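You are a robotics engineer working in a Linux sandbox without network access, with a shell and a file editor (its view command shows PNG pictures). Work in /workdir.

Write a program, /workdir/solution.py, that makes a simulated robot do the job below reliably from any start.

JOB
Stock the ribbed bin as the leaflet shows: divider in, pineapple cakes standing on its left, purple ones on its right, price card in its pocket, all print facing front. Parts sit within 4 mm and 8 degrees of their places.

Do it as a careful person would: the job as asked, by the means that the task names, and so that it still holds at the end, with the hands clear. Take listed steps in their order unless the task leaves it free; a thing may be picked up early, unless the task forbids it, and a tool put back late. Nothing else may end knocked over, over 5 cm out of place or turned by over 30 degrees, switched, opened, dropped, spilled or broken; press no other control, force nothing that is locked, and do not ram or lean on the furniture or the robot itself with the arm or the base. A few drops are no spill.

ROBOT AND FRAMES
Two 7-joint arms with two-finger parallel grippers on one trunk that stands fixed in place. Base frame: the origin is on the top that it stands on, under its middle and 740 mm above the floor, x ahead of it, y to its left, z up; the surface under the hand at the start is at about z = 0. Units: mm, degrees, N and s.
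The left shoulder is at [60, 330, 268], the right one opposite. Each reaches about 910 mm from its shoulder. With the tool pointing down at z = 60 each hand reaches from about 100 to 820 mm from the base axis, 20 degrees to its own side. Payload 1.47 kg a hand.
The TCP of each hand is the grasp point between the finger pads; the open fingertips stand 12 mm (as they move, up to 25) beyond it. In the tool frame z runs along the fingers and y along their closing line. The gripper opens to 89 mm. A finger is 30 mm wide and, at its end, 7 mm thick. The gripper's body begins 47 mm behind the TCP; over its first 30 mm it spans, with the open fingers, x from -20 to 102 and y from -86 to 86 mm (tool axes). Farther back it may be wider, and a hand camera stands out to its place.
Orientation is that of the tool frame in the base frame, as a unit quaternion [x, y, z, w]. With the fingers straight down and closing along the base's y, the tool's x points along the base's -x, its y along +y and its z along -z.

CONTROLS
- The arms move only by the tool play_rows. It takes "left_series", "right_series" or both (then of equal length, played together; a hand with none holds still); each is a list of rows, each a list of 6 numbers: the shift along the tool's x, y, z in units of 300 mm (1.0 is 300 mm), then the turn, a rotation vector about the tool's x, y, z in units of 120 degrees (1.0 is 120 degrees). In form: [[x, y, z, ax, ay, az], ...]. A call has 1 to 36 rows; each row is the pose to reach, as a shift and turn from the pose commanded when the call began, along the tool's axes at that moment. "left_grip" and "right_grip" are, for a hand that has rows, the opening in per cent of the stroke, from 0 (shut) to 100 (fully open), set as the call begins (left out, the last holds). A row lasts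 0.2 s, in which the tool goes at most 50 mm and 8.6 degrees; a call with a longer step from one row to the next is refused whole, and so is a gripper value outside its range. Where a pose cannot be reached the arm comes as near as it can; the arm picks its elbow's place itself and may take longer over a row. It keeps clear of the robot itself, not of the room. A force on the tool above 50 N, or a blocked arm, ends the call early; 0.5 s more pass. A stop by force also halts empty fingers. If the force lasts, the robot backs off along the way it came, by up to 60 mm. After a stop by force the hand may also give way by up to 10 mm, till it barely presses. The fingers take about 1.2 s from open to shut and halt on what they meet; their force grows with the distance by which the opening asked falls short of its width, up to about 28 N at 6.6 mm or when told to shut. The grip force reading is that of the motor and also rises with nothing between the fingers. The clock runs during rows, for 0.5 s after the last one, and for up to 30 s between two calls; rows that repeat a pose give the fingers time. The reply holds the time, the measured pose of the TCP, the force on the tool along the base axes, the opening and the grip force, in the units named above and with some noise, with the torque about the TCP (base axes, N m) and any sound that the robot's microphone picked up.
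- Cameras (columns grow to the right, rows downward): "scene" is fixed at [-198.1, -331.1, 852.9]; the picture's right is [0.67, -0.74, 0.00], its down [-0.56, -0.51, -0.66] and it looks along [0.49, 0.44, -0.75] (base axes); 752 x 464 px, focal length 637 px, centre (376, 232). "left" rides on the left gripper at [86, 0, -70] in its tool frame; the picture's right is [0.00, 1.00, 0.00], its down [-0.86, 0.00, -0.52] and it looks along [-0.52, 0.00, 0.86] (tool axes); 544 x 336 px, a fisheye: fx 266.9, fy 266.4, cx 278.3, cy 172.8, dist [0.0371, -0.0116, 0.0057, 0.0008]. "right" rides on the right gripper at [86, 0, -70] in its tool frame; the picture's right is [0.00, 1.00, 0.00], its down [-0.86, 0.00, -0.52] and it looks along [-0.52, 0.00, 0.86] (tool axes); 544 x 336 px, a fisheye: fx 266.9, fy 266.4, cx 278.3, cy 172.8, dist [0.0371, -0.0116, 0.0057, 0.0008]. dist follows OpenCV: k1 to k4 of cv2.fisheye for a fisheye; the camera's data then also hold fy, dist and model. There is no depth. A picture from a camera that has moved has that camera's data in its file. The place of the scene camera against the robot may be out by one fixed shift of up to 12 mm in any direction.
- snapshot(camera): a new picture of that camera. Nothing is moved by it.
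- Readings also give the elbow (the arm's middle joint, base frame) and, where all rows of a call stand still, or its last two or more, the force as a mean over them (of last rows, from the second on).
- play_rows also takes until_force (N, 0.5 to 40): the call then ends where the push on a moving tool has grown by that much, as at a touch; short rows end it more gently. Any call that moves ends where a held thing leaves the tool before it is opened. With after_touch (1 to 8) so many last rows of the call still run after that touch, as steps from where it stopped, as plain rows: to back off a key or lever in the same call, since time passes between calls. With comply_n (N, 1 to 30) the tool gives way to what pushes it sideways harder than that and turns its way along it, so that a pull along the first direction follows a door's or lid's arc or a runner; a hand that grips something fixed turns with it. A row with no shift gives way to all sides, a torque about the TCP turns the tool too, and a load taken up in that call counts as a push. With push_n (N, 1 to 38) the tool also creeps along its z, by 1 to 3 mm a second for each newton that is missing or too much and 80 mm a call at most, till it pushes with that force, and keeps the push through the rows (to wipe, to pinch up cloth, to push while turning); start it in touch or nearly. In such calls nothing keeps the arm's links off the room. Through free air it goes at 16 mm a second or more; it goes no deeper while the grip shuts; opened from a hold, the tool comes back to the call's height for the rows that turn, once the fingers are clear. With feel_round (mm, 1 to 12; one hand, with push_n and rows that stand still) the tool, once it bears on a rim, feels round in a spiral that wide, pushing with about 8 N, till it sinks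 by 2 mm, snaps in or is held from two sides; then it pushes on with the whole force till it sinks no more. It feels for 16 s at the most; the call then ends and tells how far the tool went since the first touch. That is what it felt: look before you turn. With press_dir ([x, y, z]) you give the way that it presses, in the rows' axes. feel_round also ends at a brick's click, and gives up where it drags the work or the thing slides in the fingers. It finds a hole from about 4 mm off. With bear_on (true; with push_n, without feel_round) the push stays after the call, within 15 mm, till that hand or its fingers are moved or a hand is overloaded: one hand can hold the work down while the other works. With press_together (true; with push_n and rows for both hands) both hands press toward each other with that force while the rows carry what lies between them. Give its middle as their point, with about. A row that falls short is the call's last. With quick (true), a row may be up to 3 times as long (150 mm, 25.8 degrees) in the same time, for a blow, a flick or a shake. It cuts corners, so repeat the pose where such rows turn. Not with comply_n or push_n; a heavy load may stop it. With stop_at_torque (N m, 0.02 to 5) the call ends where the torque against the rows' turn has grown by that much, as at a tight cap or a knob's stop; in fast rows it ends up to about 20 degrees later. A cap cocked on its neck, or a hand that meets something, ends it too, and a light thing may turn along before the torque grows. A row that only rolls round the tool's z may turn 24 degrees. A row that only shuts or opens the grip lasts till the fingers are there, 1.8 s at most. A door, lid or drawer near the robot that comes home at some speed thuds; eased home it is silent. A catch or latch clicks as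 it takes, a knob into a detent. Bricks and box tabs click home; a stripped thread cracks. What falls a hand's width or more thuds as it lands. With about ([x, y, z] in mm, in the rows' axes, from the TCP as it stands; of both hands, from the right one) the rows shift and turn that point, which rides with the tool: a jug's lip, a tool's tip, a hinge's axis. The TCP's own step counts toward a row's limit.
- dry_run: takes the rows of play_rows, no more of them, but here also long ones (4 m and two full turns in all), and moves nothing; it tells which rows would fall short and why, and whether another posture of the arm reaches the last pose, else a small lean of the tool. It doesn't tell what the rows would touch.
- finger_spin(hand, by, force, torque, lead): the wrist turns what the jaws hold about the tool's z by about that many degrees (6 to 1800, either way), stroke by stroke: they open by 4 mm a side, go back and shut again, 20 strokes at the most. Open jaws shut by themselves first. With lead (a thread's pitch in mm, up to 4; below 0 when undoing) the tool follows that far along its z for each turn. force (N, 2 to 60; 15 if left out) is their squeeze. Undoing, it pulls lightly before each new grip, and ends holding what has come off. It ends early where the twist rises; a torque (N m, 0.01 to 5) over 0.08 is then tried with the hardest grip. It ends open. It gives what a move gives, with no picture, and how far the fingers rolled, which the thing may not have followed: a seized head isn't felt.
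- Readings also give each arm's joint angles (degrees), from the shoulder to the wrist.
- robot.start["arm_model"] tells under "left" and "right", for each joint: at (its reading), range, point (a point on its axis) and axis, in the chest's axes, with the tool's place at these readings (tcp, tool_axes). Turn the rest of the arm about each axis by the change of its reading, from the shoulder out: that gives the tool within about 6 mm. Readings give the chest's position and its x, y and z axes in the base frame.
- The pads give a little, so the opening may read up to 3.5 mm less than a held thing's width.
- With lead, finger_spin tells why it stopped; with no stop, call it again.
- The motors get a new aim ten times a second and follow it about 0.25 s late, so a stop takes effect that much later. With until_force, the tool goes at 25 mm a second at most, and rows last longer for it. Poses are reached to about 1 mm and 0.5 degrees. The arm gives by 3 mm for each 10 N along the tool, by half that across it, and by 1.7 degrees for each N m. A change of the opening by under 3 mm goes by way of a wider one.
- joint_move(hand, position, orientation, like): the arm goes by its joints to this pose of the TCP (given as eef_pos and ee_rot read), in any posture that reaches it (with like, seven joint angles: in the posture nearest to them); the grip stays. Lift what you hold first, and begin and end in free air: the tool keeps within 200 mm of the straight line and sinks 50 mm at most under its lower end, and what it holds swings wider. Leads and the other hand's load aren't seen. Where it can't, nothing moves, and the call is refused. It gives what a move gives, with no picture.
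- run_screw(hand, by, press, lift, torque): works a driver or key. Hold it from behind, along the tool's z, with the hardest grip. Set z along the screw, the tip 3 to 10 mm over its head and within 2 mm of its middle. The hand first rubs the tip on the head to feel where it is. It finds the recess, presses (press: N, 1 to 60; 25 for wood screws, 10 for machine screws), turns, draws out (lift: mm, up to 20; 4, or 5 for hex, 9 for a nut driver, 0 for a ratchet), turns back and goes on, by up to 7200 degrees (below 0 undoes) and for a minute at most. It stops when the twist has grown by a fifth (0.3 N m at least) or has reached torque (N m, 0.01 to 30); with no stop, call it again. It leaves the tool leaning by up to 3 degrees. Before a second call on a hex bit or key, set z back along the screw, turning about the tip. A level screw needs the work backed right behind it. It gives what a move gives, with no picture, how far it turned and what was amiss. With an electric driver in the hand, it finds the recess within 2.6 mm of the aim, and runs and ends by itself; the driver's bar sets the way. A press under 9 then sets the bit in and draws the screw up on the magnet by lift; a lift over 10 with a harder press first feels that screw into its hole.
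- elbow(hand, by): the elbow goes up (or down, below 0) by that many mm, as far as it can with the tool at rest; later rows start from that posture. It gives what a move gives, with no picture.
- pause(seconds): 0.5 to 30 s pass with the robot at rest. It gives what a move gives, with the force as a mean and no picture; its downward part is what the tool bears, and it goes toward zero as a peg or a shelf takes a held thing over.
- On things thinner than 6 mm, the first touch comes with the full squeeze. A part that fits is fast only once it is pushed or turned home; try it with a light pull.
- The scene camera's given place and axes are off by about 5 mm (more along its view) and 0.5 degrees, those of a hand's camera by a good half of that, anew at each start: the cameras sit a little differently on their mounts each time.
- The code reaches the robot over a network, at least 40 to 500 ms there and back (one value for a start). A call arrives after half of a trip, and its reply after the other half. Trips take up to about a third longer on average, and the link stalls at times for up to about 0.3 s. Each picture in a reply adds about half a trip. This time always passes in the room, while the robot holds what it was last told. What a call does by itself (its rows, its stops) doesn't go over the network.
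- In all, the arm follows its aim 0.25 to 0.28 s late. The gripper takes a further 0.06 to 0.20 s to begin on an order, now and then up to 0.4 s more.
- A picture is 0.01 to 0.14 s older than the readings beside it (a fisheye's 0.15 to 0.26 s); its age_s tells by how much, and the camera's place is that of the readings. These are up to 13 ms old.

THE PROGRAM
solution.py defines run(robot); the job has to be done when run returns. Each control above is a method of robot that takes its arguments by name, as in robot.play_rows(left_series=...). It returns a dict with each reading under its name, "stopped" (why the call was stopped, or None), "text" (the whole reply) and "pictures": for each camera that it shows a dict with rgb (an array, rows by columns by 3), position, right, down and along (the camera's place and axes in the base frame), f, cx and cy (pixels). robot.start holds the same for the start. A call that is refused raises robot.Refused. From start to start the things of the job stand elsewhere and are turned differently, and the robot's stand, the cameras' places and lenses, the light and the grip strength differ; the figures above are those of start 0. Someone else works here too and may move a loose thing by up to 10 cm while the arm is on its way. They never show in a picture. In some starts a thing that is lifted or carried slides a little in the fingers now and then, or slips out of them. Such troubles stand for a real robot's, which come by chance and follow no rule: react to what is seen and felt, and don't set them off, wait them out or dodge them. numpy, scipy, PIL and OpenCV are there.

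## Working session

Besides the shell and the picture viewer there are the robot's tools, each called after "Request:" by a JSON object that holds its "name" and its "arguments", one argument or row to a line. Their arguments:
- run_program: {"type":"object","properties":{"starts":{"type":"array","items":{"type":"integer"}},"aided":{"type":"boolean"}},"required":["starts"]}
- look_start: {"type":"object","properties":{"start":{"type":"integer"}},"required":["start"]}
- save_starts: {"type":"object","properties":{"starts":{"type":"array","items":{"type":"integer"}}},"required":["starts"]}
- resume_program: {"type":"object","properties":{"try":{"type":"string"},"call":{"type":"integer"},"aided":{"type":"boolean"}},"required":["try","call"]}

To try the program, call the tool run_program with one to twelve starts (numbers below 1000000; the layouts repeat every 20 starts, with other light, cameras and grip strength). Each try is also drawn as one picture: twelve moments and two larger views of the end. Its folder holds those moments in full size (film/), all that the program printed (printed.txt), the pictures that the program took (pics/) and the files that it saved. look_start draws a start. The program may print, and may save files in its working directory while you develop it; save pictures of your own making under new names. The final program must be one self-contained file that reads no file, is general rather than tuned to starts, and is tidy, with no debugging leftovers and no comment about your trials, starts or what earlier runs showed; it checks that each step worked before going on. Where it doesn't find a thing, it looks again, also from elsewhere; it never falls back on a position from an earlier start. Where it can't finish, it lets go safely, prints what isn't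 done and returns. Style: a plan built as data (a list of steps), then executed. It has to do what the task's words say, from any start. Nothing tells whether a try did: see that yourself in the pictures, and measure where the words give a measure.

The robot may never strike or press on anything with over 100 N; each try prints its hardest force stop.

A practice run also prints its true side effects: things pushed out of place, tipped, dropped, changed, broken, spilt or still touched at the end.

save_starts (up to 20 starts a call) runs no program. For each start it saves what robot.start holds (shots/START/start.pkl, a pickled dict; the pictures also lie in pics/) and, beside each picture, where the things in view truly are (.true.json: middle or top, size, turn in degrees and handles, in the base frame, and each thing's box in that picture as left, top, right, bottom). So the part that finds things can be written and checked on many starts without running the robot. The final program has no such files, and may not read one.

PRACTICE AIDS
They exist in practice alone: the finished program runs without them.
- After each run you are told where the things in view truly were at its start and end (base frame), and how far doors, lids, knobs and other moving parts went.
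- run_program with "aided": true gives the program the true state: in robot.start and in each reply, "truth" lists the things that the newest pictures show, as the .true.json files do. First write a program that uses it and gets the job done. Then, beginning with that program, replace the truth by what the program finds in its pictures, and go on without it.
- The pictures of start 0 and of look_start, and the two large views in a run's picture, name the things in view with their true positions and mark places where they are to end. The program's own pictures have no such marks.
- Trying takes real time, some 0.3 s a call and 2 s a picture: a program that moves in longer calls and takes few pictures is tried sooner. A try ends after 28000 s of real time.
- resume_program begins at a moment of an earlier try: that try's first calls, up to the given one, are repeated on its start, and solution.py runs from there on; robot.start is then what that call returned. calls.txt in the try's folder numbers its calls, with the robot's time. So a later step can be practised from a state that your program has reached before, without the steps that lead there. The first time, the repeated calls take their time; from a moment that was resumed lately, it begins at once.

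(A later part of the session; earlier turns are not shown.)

View /workdir/runs/051_start2107/film.png

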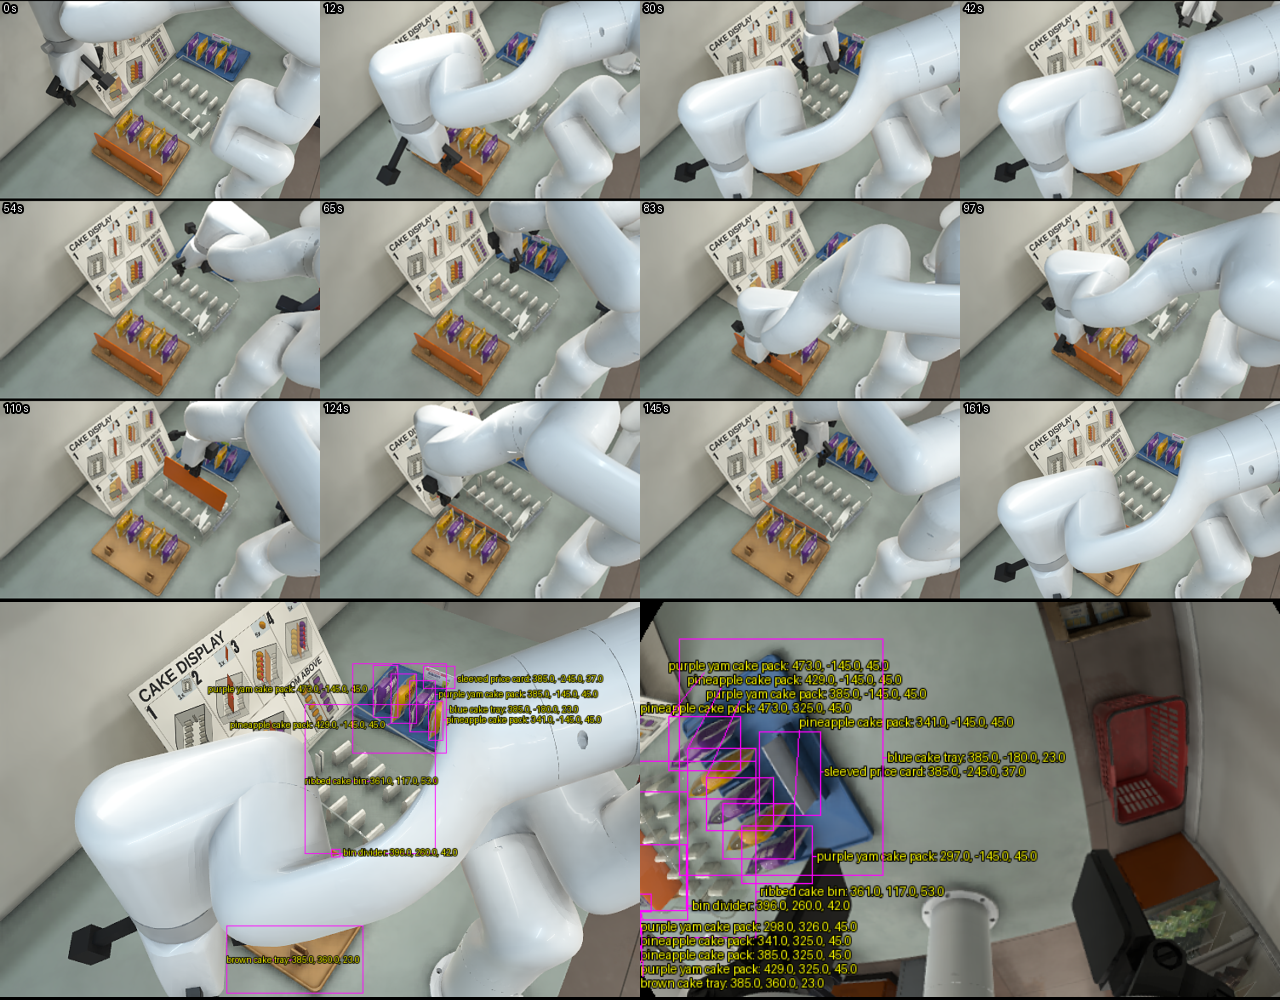

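```bash
cd /workdir && cat runs/051_start2107/printed.txt | head -20; cut -c1-220 runs/051_start2107/calls.txt; ls runs/051_start2107/pics runs/051_start2107/film; wc -l src/p*.py; grep -n "^def \|^class \|^    def " src/p*.py | cut -c1-140
```

```text
The divider slipped out of the fingers.
The divider did not go in and is put back.
Stopped: lost: divider. Not done: divider in its guides; pineapple cake in slot 5 from the front; pineapple cake in slot 4 from the front; pineapple cake in slot 3 from the front; pineapple cake in slot 2 from the front; pineapple cake in slot 1 from the front; purple cake in slot 5 from the front; purple cake in slot 4 from the front; purple cake in slot 3 from the front; purple cake in slot 2 from the front; purple cake in slot 1 from the front; price card in its pocket
1 2.2 s play_rows
2 5.6 s joint_move
3 7.2 s joint_move
4 9.3 s play_rows
5 12.0 s joint_move
6 13.9 s joint_move
7 14.7 s joint_move
8 16.1 s play_rows
9 16.9 s joint_move
10 18.8 s joint_move
11 19.8 s play_rows
12 19.9 s snapshot
13 22.0 s joint_move
14 23.0 s play_rows
15 23.1 s snapshot
16 25.1 s joint_move
17 26.1 s play_rows
18 26.2 s snapshot
19 29.4 s joint_move
20 30.4 s play_rows
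21 30.5 s snapshot
22 35.4 s joint_move
23 36.4 s play_rows
24 36.6 s snapshot
25 41.0 s joint_move
26 42.0 s play_rows
27 42.1 s snapshot
28 44.1 s joint_move
29 45.9 s play_rows
30 46.0 s snapshot
31 48.1 s play_rows
32 50.1 s joint_move
33 51.7 s joint_move
34 52.7 s play_rows
35 52.8 s snapshot
36 54.4 s joint_move
37 55.5 s play_rows
38 55.6 s snapshot
39 59.1 s joint_move
40 60.1 s play_rows
41 60.2 s snapshot
42 65.3 s joint_move
43 66.3 s play_rows
44 66.4 s snapshot
45 68.8 s joint_move
46 69.8 s play_rows
47 69.9 s snapshot
48 71.3 s joint_move
49 72.3 s play_rows
50 72.4 s snapshot
51 75.1 s joint_move
52 77.1 s play_rows
53 77.3 s snapshot
54 77.5 s dry_run
55 77.6 s dry_run
56 77.7 s dry_run
57 79.8 s play_rows
58 82.0 s play_rows
59 83.4 s play_rows
60 85.3 s play_rows
61 86.8 s play_rows
62 89.0 s joint_move
63 91.2 s play_rows
64 91.3 s snapshot
65 92.7 s joint_move
66 93.7 s play_rows
67 93.8 s snapshot
68 96.5 s joint_move
69 98.5 s play_rows
70 98.6 s snapshot
71 98.8 s dry_run
72 98.9 s dry_run
73 99.0 s dry_run
74 101.0 s play_rows
75 103.3 s play_rows
76 105.1 s play_rows
77 107.7 s play_rows
78 110.0 s joint_move
79 111.8 s play_rows
80 111.9 s snapshot
81 113.7 s play_rows
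82 115.7 s play_rows
83 117.0 s play_rows
84 118.6 s play_rows
85 120.3 s joint_move
86 121.7 s play_rows
87 124.1 s joint_move
88 126.3 s play_rows
89 126.4 s snapshot
90 128.0 s joint_move
91 129.0 s play_rows
92 129.1 s snapshot
93 131.0 s joint_move
94 132.0 s play_rows
95 132.1 s snapshot
96 133.6 s joint_move
97 134.6 s play_rows
98 134.7 s snapshot
99 136.9 s joint_move
100 137.9 s play_rows
101 138.0 s snapshot
102 140.4 s joint_move
103 141.4 s play_rows
104 141.5 s snapshot
105 143.6 s joint_move
106 145.4 s play_rows
107 145.5 s snapshot
108 147.1 s play_rows
109 149.8 s joint_move
110 151.9 s joint_move
111 152.9 s play_rows
112 153.0 s snapshot
113 154.4 s joint_move
114 155.5 s play_rows
115 155.5 s snapshot
116 157.4 s play_rows
117 159.5 s joint_move
118 161.0 s play_rows
runs/051_start2107/film:
00_0s.png
01_12s.png
02_30s.png
03_42s.png
04_54s.png
05_65s.png
06_83s.png
07_97s.png
08_110s.png
09_124s.png
10_145s.png
11_161s.png

runs/051_start2107/pics:
000_left.json
000_left.png
000_right.json
000_right.png
000_scene.json
000_scene.png
015_right.json
015_right.png
018_right.json
018_right.png
022_right.json
022_right.png
026_right.json
026_right.png
030_right.json
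030_right.png
034_right.json
034_right.png
037_right.json
037_right.png
043_left.json
043_left.png
047_left.json
047_left.png
051_left.json
051_left.png
055_left.json
055_left.png
058_left.json
058_left.png
062_left.json
062_left.png
066_left.json
066_left.png
079_left.json
079_left.png
082_left.json
082_left.png
086_left.json
086_left.png
098_left.json
098_left.png
109_left.json
109_left.png
112_left.json
112_left.png
116_left.json
116_left.png
119_left.json
119_left.png
122_left.json
122_left.png
126_left.json
126_left.png
130_left.json
130_left.png
135_right.json
135_right.png
139_right.json
139_right.png
  210 src/p1.py
  215 src/p2.py
  272 src/p3.py
  122 src/p4.py
  173 src/p5.py
  386 src/p6.py
  287 src/p7.py
   13 src/p8.py
    8 src/pushtest.py
 1686 total
src/p1.py:24:def frame(x=0.0, y=0.0, z=0.0, yaw=0.0, pitch=0.0, roll=0.0):
src/p1.py:31:def twist(steps):
src/p1.py:40:def between(a, b):
src/p1.py:46:def carry(pose, points):
src/p1.py:50:def carry_all(poses, points):
src/p1.py:54:def local(pose, points):
src/p1.py:58:def at_height(pose, z):
src/p1.py:64:def raised(pose, by):
src/p1.py:68:def levelled(pose):
src/p1.py:72:def distance(a, b):
src/p1.py:76:def tool(x, y, z, yaw, lean=0.0):
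src/p1.py:81:def wrap(angle):
src/p1.py:85:def heading(vector):
src/p1.py:89:def tilt_of(pose):
src/p1.py:94:def yaw_of(pose):
src/p1.py:100:class Prism:
src/p1.py:103:    def __init__(self, outline, length, spacing=5.0):
src/p1.py:123:    def hides(self, pose, points, eye):
src/p1.py:132:    def distances(self, pose, points):
src/p1.py:137:def clearance(these, those):
src/p1.py:146:def near(solids, point, reach):
src/p1.py:150:def placed(pose, solids):
src/p1.py:154:def box(thickness, length, low, high, spacing=5.0):
src/p1.py:175:def hand(gap):
src/p1.py:187:def bulge(y, z):
src/p1.py:193:class Kind:
src/p2.py:5:def ramp(value, low, high):
src/p2.py:10:class Lens:
src/p2.py:17:class View:
src/p2.py:20:    def __init__(self, picture, lens):
src/p2.py:29:    def table_colour(self):
src/p2.py:40:    def pose(self):
src/p2.py:44:    def eye(self):
src/p2.py:47:    def project(self, points):
src/p2.py:58:    def inside(self, pixels, margin=2):
src/p2.py:61:    def sample(self, name, points):
src/p2.py:68:    def maps(self):
src/p2.py:112:def search(view, marks, centre, reach, yaws, cell=2.5):
src/p2.py:132:def edge_points(view, solid, pose):
src/p2.py:147:def match_edges(view, name, points, span):
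src/p2.py:166:def tame(misfit, scale):
src/p2.py:171:def fit_edges(views, solids, pose, slack, blockers=(), fixed=(), spans=(7, 4, 2.5, 1.5), lens=None):
src/p2.py:183:    def posed(numbers):
src/p2.py:190:    def misfit(numbers):
src/p3.py:10:class Part:
src/p3.py:19:    def kind(self):
src/p3.py:23:    def pose(self):
src/p3.py:27:    def solid(self):
src/p3.py:31:class Holder:
src/p3.py:34:    def __init__(self, name, parts):
src/p3.py:38:    def parts(self):
src/p3.py:42:    def blockers(self):
src/p3.py:46:    def solids(self):
src/p3.py:50:    def fit(self, view, pose, fixed):
src/p3.py:55:    def seek(self, view, centre, reach, fixed=()):
src/p3.py:65:    def follow(self, view, fixed=()):
src/p3.py:74:    def orient(self, views):
src/p3.py:82:    def free_seats(self):
src/p3.py:86:    def part_at(self, seat):
src/p3.py:89:    def take_stock(self, views):
src/p3.py:100:    def examine(self, part, seat, views):
src/p3.py:109:    def add(self, name, seat):
src/p3.py:114:class Tray(Holder):
src/p3.py:125:    def __init__(self, colour, parts):
src/p3.py:130:    def sign(self, view, pose):
src/p3.py:135:class Bin(Holder):
src/p3.py:148:    def __init__(self, parts):
src/p3.py:152:    def edges(self):
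src/p3.py:157:    def blockers(self):
src/p3.py:161:    def marks(self):
src/p3.py:173:    def sign(view, pose):
src/p3.py:183:    def calibrate(self, views, poses):
src/p3.py:202:def patch(x, ys, zs):
src/p3.py:206:def lattice(middle, reach, cell):
src/p3.py:211:def colour_at(view, name, pose):
src/p3.py:220:def printed(view, name, pose):
src/p3.py:234:def facing(views, name, pose):
src/p3.py:239:def stance(views, name, pose):
src/p3.py:255:def cake_offset(view, name, pose):
src/p3.py:261:    def level(point):
src/p4.py:5:def opaque_points():
src/p4.py:19:def appearance(count=500, cell=2.0):
src/p4.py:36:class Space:
src/p4.py:42:    def __init__(self, solids, middle, reach):
src/p4.py:48:    def hidden(self, solids, eye):
src/p4.py:52:    def read(self, table, points):
src/p4.py:56:    def room(self, poses):
src/p4.py:62:class Sighting:
src/p4.py:65:    def __init__(self, views, name, holders, solids, places):
src/p4.py:85:    def score(self, poses):
src/p4.py:101:    def scatter(self, poses, count, shift, turn):
src/p4.py:107:    def climb(self, poses, shifts):
src/p4.py:115:    def find(self):
src/p5.py:11:class Arm:
src/p5.py:14:    def __init__(self, robot, hand):
src/p5.py:22:    def pose(self):
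src/p5.py:28:    def gap(self):
src/p5.py:32:    def force(self):
src/p5.py:36:    def angles(self):
src/p5.py:39:    def splay(self):
src/p5.py:43:    def bearing(self, pose):
src/p5.py:47:    def roll(self, pose):
src/p5.py:51:    def posture(self, pose):
src/p5.py:55:    def tool_at(self, angles):
src/p5.py:62:    def crowding(self, pose):
src/p5.py:70:    def rows(self, poses):
src/p5.py:73:    def can_reach(self, poses, any_posture=False):
src/p5.py:77:    def move(self, way, pace=40, gap=None, touch=None, press=None, ease=False):
src/p5.py:102:    def grip(self, gap):
src/p5.py:105:    def press(self, feel):
src/p5.py:111:    def rise(self, height, pace=20):
src/p5.py:114:    def unfold(self):
src/p5.py:133:    def travel(self, pose, like=None):
src/p5.py:149:    def arc(self, goal):
src/p5.py:159:    def look(self, gap=None):
src/p5.py:164:    def look_from(self, poses, gap=None):
src/p5.py:171:    def over(self, spot, height, turn, lean, aside=0.0):
src/p6.py:5:class Trouble(Exception):
src/p6.py:10:class Step:
src/p6.py:26:class Hold:
src/p6.py:32:    def lift(self):
src/p6.py:36:    def cost(self, source, goal):
src/p6.py:44:class Job:
src/p6.py:47:    def __init__(self, robot):
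src/p6.py:61:    def use(self, arm):
src/p6.py:70:    def nearest_arm(self, spot):
src/p6.py:75:    def survey(self):
src/p6.py:98:    def missing(self):
src/p6.py:103:    def known(self, name):
src/p6.py:106:    def locate(self, holder, held=None):
src/p6.py:124:    def calibrate(self):
src/p6.py:141:    def study(self, holder, thorough=False):
src/p6.py:161:    def in_hand(self, held):
src/p6.py:168:    def measure(self, part, view):
src/p6.py:181:    def goal(self, part, seat):
src/p6.py:186:    def stands_at(self, part, seat):
src/p6.py:193:    def steps_left(self):
src/p6.py:196:    def best_move(self, part, holds, holder, seat):
src/p6.py:201:    def direct(self, part, step):
src/p6.py:204:    def detours(self, part, step):
src/p6.py:211:    def choose(self, step):
src/p6.py:226:    def attempt(self, step):
src/p6.py:236:    def deliver(self, part, hold, holder, seat):
src/p6.py:258:    def review(self, holder):
src/p6.py:263:    def recount(self, holders):
src/p6.py:276:    def holding(self, part):
src/p6.py:279:    def hover(self, part, hold):
src/p6.py:290:    def pick(self, part, hold, goal):
src/p6.py:314:    def lowest(self, holder, seat, height):
src/p6.py:318:    def place(self, part, hold, holder, seat):
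src/p6.py:334:    def entry(self, part, holder):
src/p6.py:340:    def bring(self, part, hold, holder, seat, height):
src/p6.py:355:    def lower(self, part, hold, holder, seat, via):
src/p6.py:372:    def set_down(self):
src/p6.py:380:    def withdraw(self):
src/p7.py:9:def grasps():
src/p7.py:23:def upright(grasp):
src/p7.py:28:def pointing(down, across):
src/p7.py:37:class Rescue:
src/p7.py:40:    def __init__(self, job, name):
src/p7.py:44:    def run(self, spot):
src/p7.py:58:    def sighting(self, views, middle, reach):
src/p7.py:61:    def find(self, spot):
src/p7.py:81:    def look_round(self, spot):
src/p7.py:94:    def still_there(holder, views):
src/p7.py:97:    def slotted(self, pose):
src/p7.py:105:    def surroundings(self):
src/p7.py:112:    def get(self, pose):
src/p7.py:124:    def strain(self, arm, poses):
src/p7.py:129:    def choices(self, pose):
src/p7.py:146:    def approach(self, arm, way, gap):
src/p7.py:155:    def take(self, arm, way, gap):
src/p7.py:174:    def slides(self, pose):
src/p7.py:201:    def slide(self, arm, way, end):
src/p7.py:212:    def stand_up(self):
src/p7.py:233:    def partner(self):
src/p7.py:236:    def inspect(self):
src/p7.py:255:    def hand_over(self, given):
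src/p8.py:3:def run(robot):
src/pushtest.py:3:def run(robot):
src/pushtest.py:5:    def show(t): print(t, arm.reply['time'], arm.reply['right_eef_pos'], arm.force, arm.gap, arm.reply.get('stopped'))
```

```bash
cd /workdir && cat src/p6.py
```

```text
# ---------------------------------------------------------------- the job

class Trouble(Exception):
    """The job cannot go on."""


@dataclass(frozen=True, eq=False)
class Step:
    """One part to be put in the bin."""
    text: str
    name: str
    seat: np.ndarray


PLAN = [
    Step('divider in its guides', 'divider', Bin.guides),
    *[Step(f'{name} cake in slot {round(slot[0, 3] / PITCH) + 3} from the front', name, slot)
      for name, column in CAKES.items() for slot in Bin.slots if slot[1, 3] == column],
    Step('price card in its pocket', 'card', Bin.pocket),
]


@dataclass(frozen=True, eq=False)
class Hold:
    """One way to hold a part: the arm, and the pose of its tool in the part's frame."""
    arm: Arm
    grasp: np.ndarray

    @property
    def lift(self):
        """The height at which the lower edge of the part is carried. A leaning tool dips while it turns."""
        return CLEAR + tilt_of(self.grasp)

    def cost(self, source, goal):
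        """How awkward it is to take the part from one pose to another."""
        poses = source @ self.grasp, goal @ self.grasp
        return (5 * tilt_of(self.grasp) + max(abs(self.arm.roll(pose)) for pose in poses)
                + sum(20 * self.arm.crowding(pose) + weight * np.linalg.norm(pose[:2, 3] - self.arm.shoulder)
                      for pose, weight in zip(poses, (0.4, 0.1))))


class Job:
    """The arms, what is known of the things on the table, and the moves that put a part in its place."""

    def __init__(self, robot):
        self.arms = [Arm(robot, 'right'), Arm(robot, 'left')]
        self.arm = None
        self.parts = []
        self.bin = Bin(self.parts)
        self.trays = [Tray('blue', self.parts), Tray('brown', self.parts)]
        self.holders = [self.bin] + self.trays
        self.holds = {name: [Hold(arm, tool(0, offset, kind.grip + lean / 5, yaw, lean)) for arm in self.arms
                             for yaw in (90, -90) for lean in kind.leans for offset in kind.offsets]
                      for name, kind in KINDS.items()}
        self.steep_holds = [Hold(arm, frame(yaw=yaw) @ tool(14, 0, 39, 0, 40))
                            for arm in self.arms for yaw in (90, -90)]
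        self.attempts, self.failures = Counter(), Counter()

    def use(self, arm):
        """Work with this arm from now on, the other one standing aside."""
        for other in self.arms:
            if other is not arm and self.arm in (None, other):
                other.rise(HOVER)
                if not any(other.travel(other.rest) for _ in range(3)):
                    raise Trouble(f'the {other.hand} arm cannot get out of the way')
        self.arm = arm

    def nearest_arm(self, spot):
        return min(self.arms, key=lambda arm: np.linalg.norm(spot[:2] - arm.shoulder))

    # ------------------------------------------------------------ looking

    def survey(self):
        """Find the bin, learn how the cameras sit, and find the trays and what is in them."""
        for arm in sorted(self.arms, key=Arm.splay):
            arm.unfold()
        for arm in self.arms:
            self.use(arm)
            spot = np.array([330, 110 + 290 * arm.side])
            view = arm.look_from([tool(*spot, 290, 180, 25)], gap=88)
            if self.bin.pose is None:
                self.locate(self.bin)
            self.calibrate()
            for tray in self.trays:
                pose = tray.seek(view, spot, 150) if view and tray.pose is None else None
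                if pose is not None:
                    tray.pose = pose
                    tray.orient([view])
                    self.study(tray)
        for holder in self.trays * 2:
            if holder.pose is None or self.missing():
                self.study(holder, thorough=True)
        if self.missing():
            raise Trouble('not found: ' + ', '.join(self.missing()))

    def missing(self):
        """The names of the parts that are needed but not known to be anywhere."""
        names = [step.name for step in PLAN]
        return [name for name in KINDS for _ in range(names.count(name) - len(self.known(name)))]

    def known(self, name):
        return [part for part in self.parts if part.name == name and part.holder]

    def locate(self, holder, held=None):
        """Look for a bin or tray from high up: round its last place, then all over the table."""
        spots = [np.array([330, y]) for y in (80, -150, 300, -330, 480)]
        if holder.pose is not None:
            spots = [holder.pose[:2, 3] + shift for shift in ((0, 0), (60, 80), (60, -80))] + spots
        for spot in spots:
            if not held and self.arm.crowding(tool(*spot, 0, 180)) > 0:
                self.use(self.nearest_arm(spot))
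            poses = [self.arm.over(spot, HIGH, turn, 25) for turn in (0, 60, -60)]
            view = self.arm.look_from(poses, gap=None if held else 88)
            pose = view and holder.seek(view, spot, 170, self.in_hand(held))
            if pose is not None:
                known, holder.pose = holder.pose is not None, levelled(pose)
                if not known:
                    holder.orient([view])
                return
        raise Trouble(f'the {holder.name} is not to be seen')

    def calibrate(self):
        """Look at the empty bin from several sides to learn how this arm's camera sits, and where the pocket is."""
        arm, seen = self.arm, []
        for turn, lean, aside in 2 * [(0, 20, 0), (85, 10, 45), (-85, 5, -45), (40, 10, -45), (-40, 10, 45)]:
            spot = self.bin.pose[:3, 3]
            view = arm.look_from([arm.over(spot, 205, turn, lean, shift) for shift in (aside, 0, -aside)])
            pose = view and self.bin.seek(view, spot, 130)
            if pose is None:
                continue
            self.bin.pose = levelled(pose)
            seen = [entry for entry in seen if distance(entry[1], pose) < 15] + [(view, pose)]
            views, poses = zip(*seen)
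            if len(seen) >= 3 and self.bin.calibrate(views, poses) > 0.55:
                if self.bin.orient(views) or arm is not self.arms[0]:
                    return
        raise Trouble('the bin cannot be made out')

    def study(self, holder, thorough=False):
        """Look into a bin or tray from towards both its ends, and note what stands in it."""
        if holder.pose is None:
            self.locate(holder)
        self.use(self.arm if holder is self.bin else self.nearest_arm(holder.pose[:3, 3]))
        for _ in range(3):
            yaws = [-90, 90] if thorough else [-90]
            if holder is self.bin and not thorough:
                yaws = [min((-90, 90), key=lambda yaw: abs(self.arm.roll(holder.pose @ tool(0, 0, 200, yaw))))]
            views = []
            for yaw, end in itertools.product(yaws, (-1, 1)):
                poses = [holder.pose @ tool(end * x, holder.middle, 200, yaw) for x in (66, 44, 22, 0)]
                view = self.arm.look_from(poses, gap=88)
                views += [view] if view else []
            if views and all([holder.follow(view) for view in views]):
                holder.take_stock(views)
                return
            self.locate(holder)
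        raise Trouble(f'the {holder.name} cannot be made out')

    def in_hand(self, held):
        """The solid that the hand carries, where it hangs."""
        if not held:
            return []
        part, hold = held
        return [(part.kind.solid, self.arm.aim @ np.linalg.inv(hold.grasp))]

    def measure(self, part, view):
        """Bring the pose of the part and its holder up to date. False if the view doesn't bear them out."""
        if not part.holder.follow(view):
            return False
        if part.name in CAKES:
            offset = cake_offset(view, part.name, part.pose)
            if offset is None or colour_at(view, part.name, part.pose @ frame(y=offset)) < 0.6:
                return False
            part.seat, part.measured = part.seat @ frame(y=offset * (abs(offset) > 1.3)), True
        return True

    # ------------------------------------------------------------ choosing

    def goal(self, part, seat):
        """The seat, turned round for the divider if that saves turning it."""
        turn = wrap(yaw_of(self.bin.pose @ seat) - yaw_of(part.pose))
        return seat @ HALF_TURN if part.name == 'divider' and abs(turn) > 90 else seat

    def stands_at(self, part, seat):
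        """Whether the part has been seen to stand at this seat of the bin, print to the front."""
        if part.holder is not self.bin or (part.name in CAKES and not part.measured):
            return False
        off = between(self.goal(part, seat), part.seat)
        return np.linalg.norm(off[:3]) < (2.1 if part.name in CAKES else 4) and np.linalg.norm(off[3:]) < 6

    def steps_left(self):
        return [step for step in PLAN if not any(self.stands_at(part, step.seat) for part in self.known(step.name))]

    def best_move(self, part, holds, holder, seat):
        """The best way to take the part to a seat with one of these holds: (cost, hold, holder, seat)."""
        return min(((hold.cost(part.pose, holder.pose @ seat) + 600 * self.failures[part, hold], hold, holder, seat)
                    for hold in holds), key=first)

    def direct(self, part, step):
        return self.best_move(part, self.holds[part.name], self.bin, self.goal(part, step.seat))

    def detours(self, part, step):
        """Moves that first shift a pack along its tray, away from a pillar that only a steep hold gets round."""
        for seat in part.holder.free_seats() if part.name in CAKES and part.holder in self.trays else ():
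            if abs(between(part.seat, seat)[5]) < 90:
                cost, *move = self.best_move(part, self.steep_holds, part.holder, seat)
                yield cost + self.direct(replace(part, seat=seat), step)[0], *move

    def choose(self, step):
        """The part for this step, such that the parts that are left suit the places that are left."""
        there = self.bin.part_at(step.seat)
        if there and there.name == step.name:
            return there
        parts = [part for part in self.known(step.name)
                 if not any(self.stands_at(part, other.seat) for other in PLAN if other.name == step.name)]
        if not parts:
            raise Trouble(f'no {step.name} is to be found')
        steps = [other for other in self.steps_left() if other.name == step.name][:len(parts)]
        costs = [[self.direct(part, other)[0] for part in parts] for other in steps]
        return parts[linear_sum_assignment(costs)[1][0]]

    # ------------------------------------------------------------ handling

    def attempt(self, step):
        """Take a part to the step's seat and look at the result. What is known afterwards tells how far that went."""
        self.attempts[step] += 1
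        if self.attempts[step] > 16:
            raise Trouble(f'the {step.name} does not go in')
        part = self.choose(step)
        _, hold, holder, seat = min([self.direct(part, step), *self.detours(part, step)], key=first)
        if self.hover(part, hold) and not self.stands_at(part, seat) and self.pick(part, hold, holder.pose @ seat):
            self.deliver(part, hold, holder, seat)

    def deliver(self, part, hold, holder, seat):
        """Put the part that the fingers have closed on at a seat, or else back, and see where it is."""
        source = part.holder, part.seat
        held = replace(hold, grasp=hold.grasp.copy())
        held.grasp[1, 3] = local(part.pose, self.arm.pose[:3, 3])[1]
        part.holder, part.measured = None, False
        blocked = not self.place(part, held, holder, seat) and self.holding(part)
        if blocked:
            print(f'The {part.name} did not go in and is put back.')
            self.failures[part, hold] += 1
            self.place(part, held, *source)
            self.set_down()
        elif part.holder is None:
            print(f'The {part.name} slipped out of the fingers.')
        if part.holder is None:
            self.recount([source[0], holder])
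        elif part.name not in CAKES or not self.measure(part, self.arm.look()):
            self.review(part.holder)
        if blocked:
            self.locate(holder)
            self.review(holder)

    def review(self, holder):
        """Take stock of a holder anew, and go after whatever has gone missing from it."""
        self.study(holder)
        self.recount([])

    def recount(self, holders):
        """Get back a part that has gone missing near the hand, or look for it, first in the given holders."""
        spot = self.arm.aim[:3, 3]
        self.arm.rise(HOVER)
        for name in self.missing():
            if name in CAKES:
                Rescue(self, name).run(spot)
        for holder in dict.fromkeys(holders + self.holders):
            if self.missing():
                self.study(holder)
        if self.missing():
            raise Trouble('lost: ' + ', '.join(self.missing()))

    def holding(self, part):
        return part.kind.widths[0] < self.arm.gap < part.kind.widths[1] and self.arm.opening == 0

    def hover(self, part, hold):
        """Bring the open hand over a part and look at it. False if it is out of reach or not where it was."""
        self.use(hold.arm)
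        if not self.arm.travel(at_height(part.pose @ hold.grasp, HOVER)):
            self.failures[part, hold] += 1
            return False
        if not self.measure(part, self.arm.look(gap=part.kind.opening)):
            self.review(part.holder)
            return False
        return True

    def pick(self, part, hold, goal):
        """Close the fingers on the part under the hand. False if that didn't work, with the hand free again."""
        arm, holder, kind = self.arm, part.holder, part.kind
        grasp, ends = part.pose @ hold.grasp, [raised(goal @ hold.grasp, height) for height in (0, hold.lift)]
        if not (arm.can_reach([grasp]) and all(arm.can_reach([end], any_posture=True) for end in ends)):
            self.failures[part, hold] += 1
            return False
        grasp = at_height(grasp, self.lowest(holder, part.seat, grasp[2, 3]))
        arm.move([at_height(grasp, arm.aim[2, 3] - 10), raised(grasp, 40)], pace=25, ease=True)
        arm.move([grasp], pace=5, touch=6)
        if part.name in CAKES and 3 < arm.pose[2, 3] - grasp[2, 3] < 20:
            # The backs of the fingers have caught on the packs beside it: ease those apart.
            arm.move([at_height(grasp, arm.pose[2, 3] + 4)], gap=46)
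            arm.grip(32)
            arm.move([grasp], pace=4, touch=6)
        if arm.pose[2, 3] - grasp[2, 3] < 10:
            arm.grip(0)
            if self.holding(part):
                return True
            arm.grip(kind.opening)
        arm.rise(HOVER)
        self.review(holder)
        return False

    def lowest(self, holder, seat, height):
        """The height down to which the TCP may go: next to the bin's back wall the fingers have little room."""
        return max(height, 86) if holder is self.bin and seat[0, 3] > 80 else height

    def place(self, part, hold, holder, seat):
        """Carry the held part to a seat, lower it in and let go. False if it was lost or doesn't go in."""
        arm, home = self.arm, holder.pose @ seat @ hold.grasp
        height = hold.lift + part.kind.middle + hold.grasp[2, 3]
        if part.name in CAKES and np.linalg.norm(between(arm.aim, home)) < 25:
            above = arm.aim[2, 3] + 4
            arm.move([at_height(arm.aim, above), at_height(home, above)], pace=4, ease=True)
            if self.lower(part, hold, holder, seat, home):
                return True
        if not self.bring(part, hold, holder, seat, height):
            return False
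        way = [holder.pose @ frame(x, 0, z) @ seat @ hold.grasp for x, z in self.entry(part, holder)]
        arm.move([at_height(way[0], height - 8)], pace=10, ease=True)
        arm.move(way[:-1], pace=5, touch=5)
        return self.holding(part) and self.lower(part, hold, holder, seat, way[-1])

    def entry(self, part, holder):
        """The way in, as offsets along the holder and up. The divider is lined up against the back wall first."""
        if part.name == 'divider' and holder is self.bin:
            return [(-8, 86), (6, 84), (4.8, 80)]
        return [(0, 20)]

    def bring(self, part, hold, holder, seat, height):
        """Carry the held part over a seat and see where the holder is now. False if that fails or the part is lost."""
        arm = self.arm
        for _ in range(3):
            arm.rise(height)
            if not (self.holding(part) and arm.travel(at_height(holder.pose @ seat @ hold.grasp, height))):
                return False
            view = arm.look()
            if not self.holding(part):
                return False
            if holder.follow(view, self.in_hand((part, hold))):
                return True
            self.locate(holder, (part, hold))
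        return False

    def lower(self, part, hold, holder, seat, via):
        """Lower the held part by way of a pose, and let go if it comes to stand at about the right height."""
        arm, home = self.arm, (holder.pose @ seat @ hold.grasp)[2, 3]
        bottom = self.lowest(holder, seat, home - 8)
        way = [via] if bottom < via[2, 3] < arm.aim[2, 3] else []
        touched = not arm.move(way + [at_height(via, bottom)], pace=5, touch=5)
        for feel in (False, True, True):
            if part.name == 'card' and self.holding(part) and 8 < arm.pose[2, 3] - home < 26:
                arm.press(feel)
                touched = not arm.move([at_height(arm.aim, bottom)], pace=5, touch=5)
        if not (self.holding(part) and (touched or part.name in CAKES) and arm.pose[2, 3] - home < part.kind.sag):
            return False
        arm.grip(part.kind.opening + 0.5 if part.name in CAKES else 12)
        part.holder, part.seat = holder, seat
        arm.rise(HOVER)
        return True

    def set_down(self):
        """If the hand holds something, lower it until it touches, and let go."""
        arm = self.arm
        if arm and arm.opening == 0 and arm.gap > 0.8:
            arm.move([at_height(arm.aim, 40)], pace=5, touch=4)
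            arm.grip(arm.gap + 8)
            arm.rise(HOVER)

    def withdraw(self):
        """Let go gently and take both hands out of the way."""
        self.set_down()
        for arm in self.arms:
            arm.rise(HOVER)
            if arm is self.arm:
                arm.travel(arm.rest)
```

```bash
cd /workdir && cat src/p7.py src/p8.py
```

```text
# ---------------------------------------------------------------- standing a fallen pack up again

MEETING = np.array([320.0, 0.0, 260.0])     # where the hands meet, well above everything on the table
TABLE = box(3000, 3000, -100, 0, spacing=999)


def grasps():
    """Ways to take a lying or leaning pack: (tool in the pack's frame, gap of the fingers, drawback)."""
    for turn, yaw, depth, skew, gap in itertools.product(range(0, 360, 15), (90, -90), (30, 41),
                                                         (0, 15, -15, 30, -30), (38, 56)):
        grasp = frame(roll=turn) @ tool(0, 0, depth - 12, yaw) @ frame(roll=skew) @ frame(z=-12)
        yield grasp, gap, abs(skew) * 0.6 + (depth - 30) + (56 - gap) * 0.4
    for face, yaw, offset, lean, depth, skew in itertools.product((90, -90), (90, -90), (0, 13, -13, 26, -26),
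                                                                  (0, 20, -20), (7, 11), (0, 12, -12, 24, -24)):
        grasp = (frame(y=offset, pitch=face) @ tool(0, 0, 0, yaw, lean) @ frame(roll=skew)
                 @ frame(z=37 * abs(np.sin(np.radians(skew))) - depth))
        for gap in (88, 80):
            yield grasp, gap, abs(skew) + abs(lean) * 0.4 + 2 * (depth - 7) + 100 - gap - 0.2 * offset * grasp[1, 0]


def upright(grasp):
    """Whether a pack held like this can be stood in a rack."""
    return abs(grasp[0, 1]) > 0.9 and tilt_of(grasp) < (35 if grasp[2, 0] > 0 else 18)


def pointing(down, across):
    """The axes of a frame that has its -z along one direction and its y along another."""
    z = -down / np.linalg.norm(down)
    x = np.cross(across, z) / np.linalg.norm(np.cross(across, z))
    pose = np.eye(4)
    pose[:3, :3] = np.stack([x, np.cross(z, x), z], 1)
    return pose


class Rescue:
    """Gets a pack that has slipped out of the fingers to stand in a slot again."""

    def __init__(self, job, name):
        self.job, self.part = job, Part(name, None, frame())
        self.tried, self.slid = [], []

    def run(self, spot):
        job, missing = self.job, len(self.job.missing())
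        for _ in range(8):
            pose = self.find(spot)
            holder = self.slotted(pose)
            if holder is None and self.get(pose):
                holder = self.stand_up()
            if holder:
                job.study(holder)
                if len(job.missing()) < missing:
                    return
            spot = job.arm.aim[:3, 3]
        raise Trouble(f'the fallen {self.part.name} cake cannot be stood up')

    def sighting(self, views, middle, reach):
        return Sighting(views, self.part.name, self.job.holders, self.surroundings(), lattice(middle, reach, 8))

    def find(self, spot):
        """The pose of the pack, looked for round the spot first."""
        job = self.job
        spots = [spot[:2]] + sorted((np.array([x, y]) for x in (230, 430) for y in range(-380, 600, 190)),
                                    key=lambda other: np.linalg.norm(other - spot[:2]))
        for _ in range(len(spots) + 3):
            spot = spots.pop(0)
            if job.arm.crowding(job.arm.over(spot, 0, 0, 0)) > 0 or np.linalg.norm(spot - job.arm.shoulder) > 560:
                job.use(job.nearest_arm(spot))
            views = self.look_round(spot)
            if len(views) > 1:
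                pose, score = self.sighting(views, (*spot, 55), (130, 130, 48)).find()
                if score > 500 and np.linalg.norm(pose[:2, 3] - spot) < 50:
                    return pose
                if score > 300 and np.linalg.norm(pose[:2, 3] - spot) >= 50:
                    spots.insert(0, pose[:2, 3])
            if not spots:
                break
        raise Trouble(f'the fallen {self.part.name} cake is not to be seen')

    def look_round(self, spot):
        arm, views = self.job.arm, []
        for turn, lean, aside in ((-95, 0, 0), (0, 0, 0), (0, 25, 70), (95, 0, 0)):
            poses = [arm.over(spot, HOVER, turn, lean) @ frame(x=x, y=y) for x, y in ((-aside, 0), (0, 60), (0, -60))]
            view = arm.look_from([at_height(pose, HOVER) for pose in poses], gap=88)
            views += [view] if view else []
        for holder in self.job.holders:
            if np.linalg.norm(holder.pose[:2, 3] - spot) < 170 and not self.still_there(holder, views):
                self.job.locate(holder)
                self.still_there(holder, views)
        return views

    @staticmethod
    def still_there(holder, views):
        return any([holder.follow(view) for view in views])

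    def slotted(self, pose):
        """The holder in one of whose slots the pack stands upright, or None."""
        for holder in self.job.holders:
            offsets = [abs(between(holder.pose @ seat, pose)) for seat in holder.free_seats()]
            if any((offset < (7, 12, 7, 7, 14, 9)).all() for offset in offsets):
                return holder
        return None

    def surroundings(self):
        """Everything that the hand should keep off. The leaflet leans back behind the trays, with a wall behind it."""
        x, y = np.mean([tray.pose[:2, 3] for tray in self.job.trays], 0)
        leaflet = Prism([(145, 0), (290, 265), (340, 0)], 450, spacing=15)
        room = [(TABLE, frame()), (box(100, 3000, 0, 900, spacing=999), frame(x + 400))]
        return room + [(leaflet, frame(x, y))] + [solid for holder in self.job.holders for solid in holder.solids]

    def get(self, pose):
        """Pick the pack up, or else slide it to where there is more room. True if it hangs in the hand."""
        choices = self.choices(pose)
        if len(self.tried) % 3 < 2 and any(self.take(*choice) for room, *choice in choices if room > 0):
            return self.job.arm.gap > 15 and self.job.arm.opening == 0
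        if any(self.slide(*choice) for choice in self.slides(pose)):
            self.tried = []
            return False
        if any(self.take(*choice) for room, *choice in choices if room > -8):
            return self.job.arm.gap > 15 and self.job.arm.opening == 0
        raise Trouble(f'the fallen {self.part.name} cake is out of reach')

    def strain(self, arm, poses):
        """How awkward some poses are for an arm."""
        return max(30 * arm.crowding(pose) + max(abs(arm.roll(pose)) - 110, 0) + tilt_of(pose) ** 2 / 80
                   + np.linalg.norm(pose[:2, 3] - arm.shoulder) / 20 for pose in poses)

    def choices(self, pose):
        """Ways to take the pack where it lies, best first: (room for the hand, arm, way in, gap)."""
        things, options, ranked = near(self.surroundings(), pose[:3, 3], 250), [], []
        for (grasp, gap, drawback), arm in itertools.product(grasps(), self.job.arms):
            way = [pose @ grasp @ frame(z=-back) for back in (45, 0)]
            if tilt_of(way[1]) < 55:
                repeats = sum(np.linalg.norm(between(way[1], other)) < 15 for other in self.tried)
                options.append((drawback + self.strain(arm, way) + 40 * repeats, arm, way, gap))
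        for cost, arm, way, gap in sorted(options, key=first):
            if cost > 250 or len(ranked) > 5 and cost > ranked[5][0]:
                break
            mouth = box(26, gap - 6, -40, 4), way[1]
            room = min(clearance(placed(way[0], hand(gap)) + placed(way[1], hand(gap)) + [mouth], things),
                       clearance(placed(way[1], hand(gap)), placed(pose, PACK_BODY)) + 2)
            ranked = sorted(ranked + [(cost + 5 * max(4 - room, 0) ** 2, room, arm, way, gap)], key=first)
        return [choice for _, *choice in ranked[:6]]

    def approach(self, arm, way, gap):
        """Bring a hand over the start of a way. False if the arm cannot follow that way."""
        self.job.use(arm)
        above = at_height(way[0], max(HOVER, way[0][2, 3]) + 15)
        if not (arm.can_reach([above, *way], any_posture=True) and arm.travel(above) and arm.can_reach(way)):
            return False
        arm.grip(gap)
        return True

    def take(self, arm, way, gap):
        """Try to lift the pack. False if the arm cannot get there."""
        if not self.approach(arm, way, gap):
            return False
        self.tried.append(way[1])
        if arm.move(way[:1], pace=5, touch=5):
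            arm.move(way[1:], pace=2, touch=4)
        if distance(arm.pose, way[1]) < 9:
            arm.grip(0)
            arm.move([raised(arm.aim, 15)] * 5, pace=5)
            if arm.gap > 15 and np.linalg.norm(arm.force) < 3:
                arm.rise(HOVER + 35)
                return True
            arm.move([raised(arm.aim, -15)], pace=2, touch=4)
            arm.grip(gap)
        arm.move([arm.aim @ frame(z=-30)], pace=15)
        arm.rise(HOVER + 15)
        return True

    def slides(self, pose):
        """Ways to slide the pack to where the fingers fit round it, or else into the open: (arm, way, its end)."""
        things, heights = near(self.surroundings(), pose[:3, 3], 450), carry(pose, opaque_points()[0])[:, 2]
        space = Space([thing for thing in things if thing[0] is not TABLE], (*pose[:2, 3], 65), (270, 270, 65))
        middle, before = frame(*pose[:2, 3], 0, heading(pose[:, 1])), space.room(pose)
        moves = np.array([(*frame(yaw=angle)[:2, 0] * length, 0, 0, 0, turn) for length in range(0, 211, 15)
                          for angle in range(0, 360 if length else 1, 5) for turn in (0, 45, -45, 90, -90)])
        paths = middle @ twist(moves[:, None] * np.linspace(0, 1, 9)[:, None])
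        rooms = space.room(paths @ np.linalg.inv(middle) @ pose)
        scrape, after = (before.clip(max=1) - rooms).max((1, 2)).clip(0), rooms[:, -1].min(1).clip(max=15)
        fingers = np.concatenate([carry(where, solid.points[::2]) for solid, where in hand(88)[:4]])
        across = paths[:, -1] @ tool(0, 0, max(heights.min(), 0) + 22, 0)
        fits = space.read(space.distances, carry_all(across, fingers)).min(1) > 4
        costs = np.linalg.norm(moves[:, :2], axis=1) + 2 * abs(moves[:, 5]) + 30 * scrape - 3 * after + 200 * ~fits
        presses = [tool(0, 0, heights.max() - 7, yaw) @ frame(pitch=pitch, roll=roll) @ frame(z=-25)
                   for yaw in range(0, 360, 90) for pitch, roll in ((0, 0), (25, 0), (-25, 0), (0, 25), (0, -25))]
        useful = np.flatnonzero((scrape < 6) & moves.any(1) & (fits | (after > before.min() + 6)))
        passed = list(self.slid)
        for path in paths[useful[np.argsort(costs[useful])]]:
            if all(np.linalg.norm(between(path[-1], other)) > 25 for other in passed) and len(passed) < 40:
                passed.append(path[-1])
                ways = [(self.strain(arm, path @ press), arm, path @ press)
                        for arm in self.job.arms for press in presses]
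                for strain, arm, way in sorted(ways, key=first):
                    if strain < 100 and all(clearance(placed(step, hand(16)), things) > 0.5 for step in way):
                        yield arm, way, path[-1]

    def slide(self, arm, way, end):
        """Press the fingertips on the pack and draw it along. False if the arm cannot get there."""
        if not self.approach(arm, way, 16):
            return False
        self.slid.append(end)
        arm.move([raised(way[0], 20)], pace=15, ease=True)
        arm.move([raised(way[0], -20)], pace=2, touch=2)
        arm.move([at_height(step, arm.aim[2, 3]) for step in way], pace=6, press=3)
        arm.rise(HOVER)
        return True

    def stand_up(self):
        """Pass the pack from hand to hand until one has it from above, and stand it in a rack. Returns that tray."""
        job, grasp = self.job, self.inspect()
        for _ in range(4):
            if grasp is None or upright(grasp):
                break
            grasp = self.hand_over(grasp)
        if grasp is not None and upright(grasp):
            hold, things = Hold(job.arm, grasp), self.surroundings()

            def cost(place):
                pose = place[0].pose @ place[1]
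                return hold.cost(pose, pose) + 50 * max(1 - clearance(placed(pose @ grasp, hand(34)), things), 0)

            for tray, seat in sorted(((tray, seat) for tray in job.trays for seat in tray.free_seats()), key=cost)[:3]:
                if job.holding(self.part) and job.place(self.part, hold, tray, seat):
                    return tray
        if job.arm.gap > 15:
            raise Trouble(f'the fallen {self.part.name} cake cannot be turned upright')
        return None

    def partner(self):
        return next(arm for arm in self.job.arms if arm is not self.job.arm)

    def inspect(self):
        """Show the held pack to both cameras. Returns the tool's pose in the pack's frame, or None if it is lost."""
        arm, other = self.job.arm, self.partner()
        if not arm.travel(frame(*MEETING, roll=-70 * arm.side) @ tool(0, 0, 0, 180) @ frame(z=-20)):
            return None
        views = [other.look_from([frame(*MEETING, roll=-tilt * other.side) @ tool(0, 0, 130, 180)], gap=88)
                 for tilt in (30, 75)]
        views = [view for view in views if view] + [arm.look()]
        other.travel(other.rest)
        if arm.gap < 15:
            return None
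        pose, _ = self.sighting(views, MEETING, (40, 40, 40)).find()
        grasp = np.linalg.inv(pose) @ arm.pose
        if arm.gap < 35:
            # The fingers lie flat on its faces.
            turn = np.degrees(np.arctan2(grasp[1, 2], -grasp[2, 2]))
            grasp = frame(0, *grasp[1:3, 3], roll=turn) @ tool(0, 0, 0, -90 * np.sign(grasp[0, 1]))
        return grasp

    def hand_over(self, given):
        """The other hand takes the pack by its faces, as near its top as there is room for. Returns that grasp."""
        giver, taker = self.job.arm, self.partner()
        in_the_way = placed(given, hand(round(giver.gap))) + placed(given, hand(min(round(giver.gap) + 14, 88)))
        options = []
        for turn, yaw, offset in itertools.product(range(-180, 180, 15), (90, -90), (0, 10, -10, 18, -18)):
            grasp = frame(roll=turn) @ tool(0, offset, 30, yaw)
            if -0.87 < grasp[:3, 2] @ given[:3, 2] < 0.3:
                room = clearance(placed(grasp, hand(52)) + placed(grasp, hand(30)), in_the_way)
                if room > 3:
                    cost = abs(turn) + abs(offset) if upright(grasp) else 300 + abs(abs(turn) - 130) + abs(offset)
                    options.append((cost - 3 * min(room, 10), grasp))
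        for (_, grasp), yaw in itertools.product(sorted(options, key=first)[:6], (0, 25, -25)):
            ways = given[:3, 2], grasp[:3, 2]
            pose = frame(*MEETING, yaw) @ np.linalg.inv(pointing(ways[0] + ways[1], giver.side * (ways[1] - ways[0])))
            ready = pose @ grasp @ frame(z=-100)
            if (giver.can_reach([pose @ given], any_posture=True) and giver.travel(pose @ given) and taker.travel(ready)
                    and taker.can_reach([pose @ grasp]) and giver.can_reach([pose @ given @ frame(z=-70)])):
                taker.grip(52)
                taker.move([pose @ grasp], pace=5, touch=6)
                if giver.gap > 15 and distance(taker.pose, pose @ grasp) < 8:
                    taker.grip(0)
                    if 20 < taker.gap < 38:
                        giver.grip(min(giver.gap + 14, 88))
                        giver.move([pose @ given @ frame(z=-70)], pace=12)
                        self.job.use(taker)
                        return grasp if taker.gap > 15 else None
                    taker.grip(52)
                taker.move([ready], pace=12)
            taker.travel(taker.rest)
            if giver.gap < 15:
                break
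        return None


def run(robot):
    job = Job(robot)
    try:
        job.survey()
        while steps := job.steps_left():
            job.attempt(steps[0])
            if steps[0] not in job.steps_left():
                print('Done:', steps[0].text)
    except Exception as trouble:
        print(f'Stopped: {trouble}. Not done:', '; '.join(step.text for step in job.steps_left()))
    job.withdraw()
```

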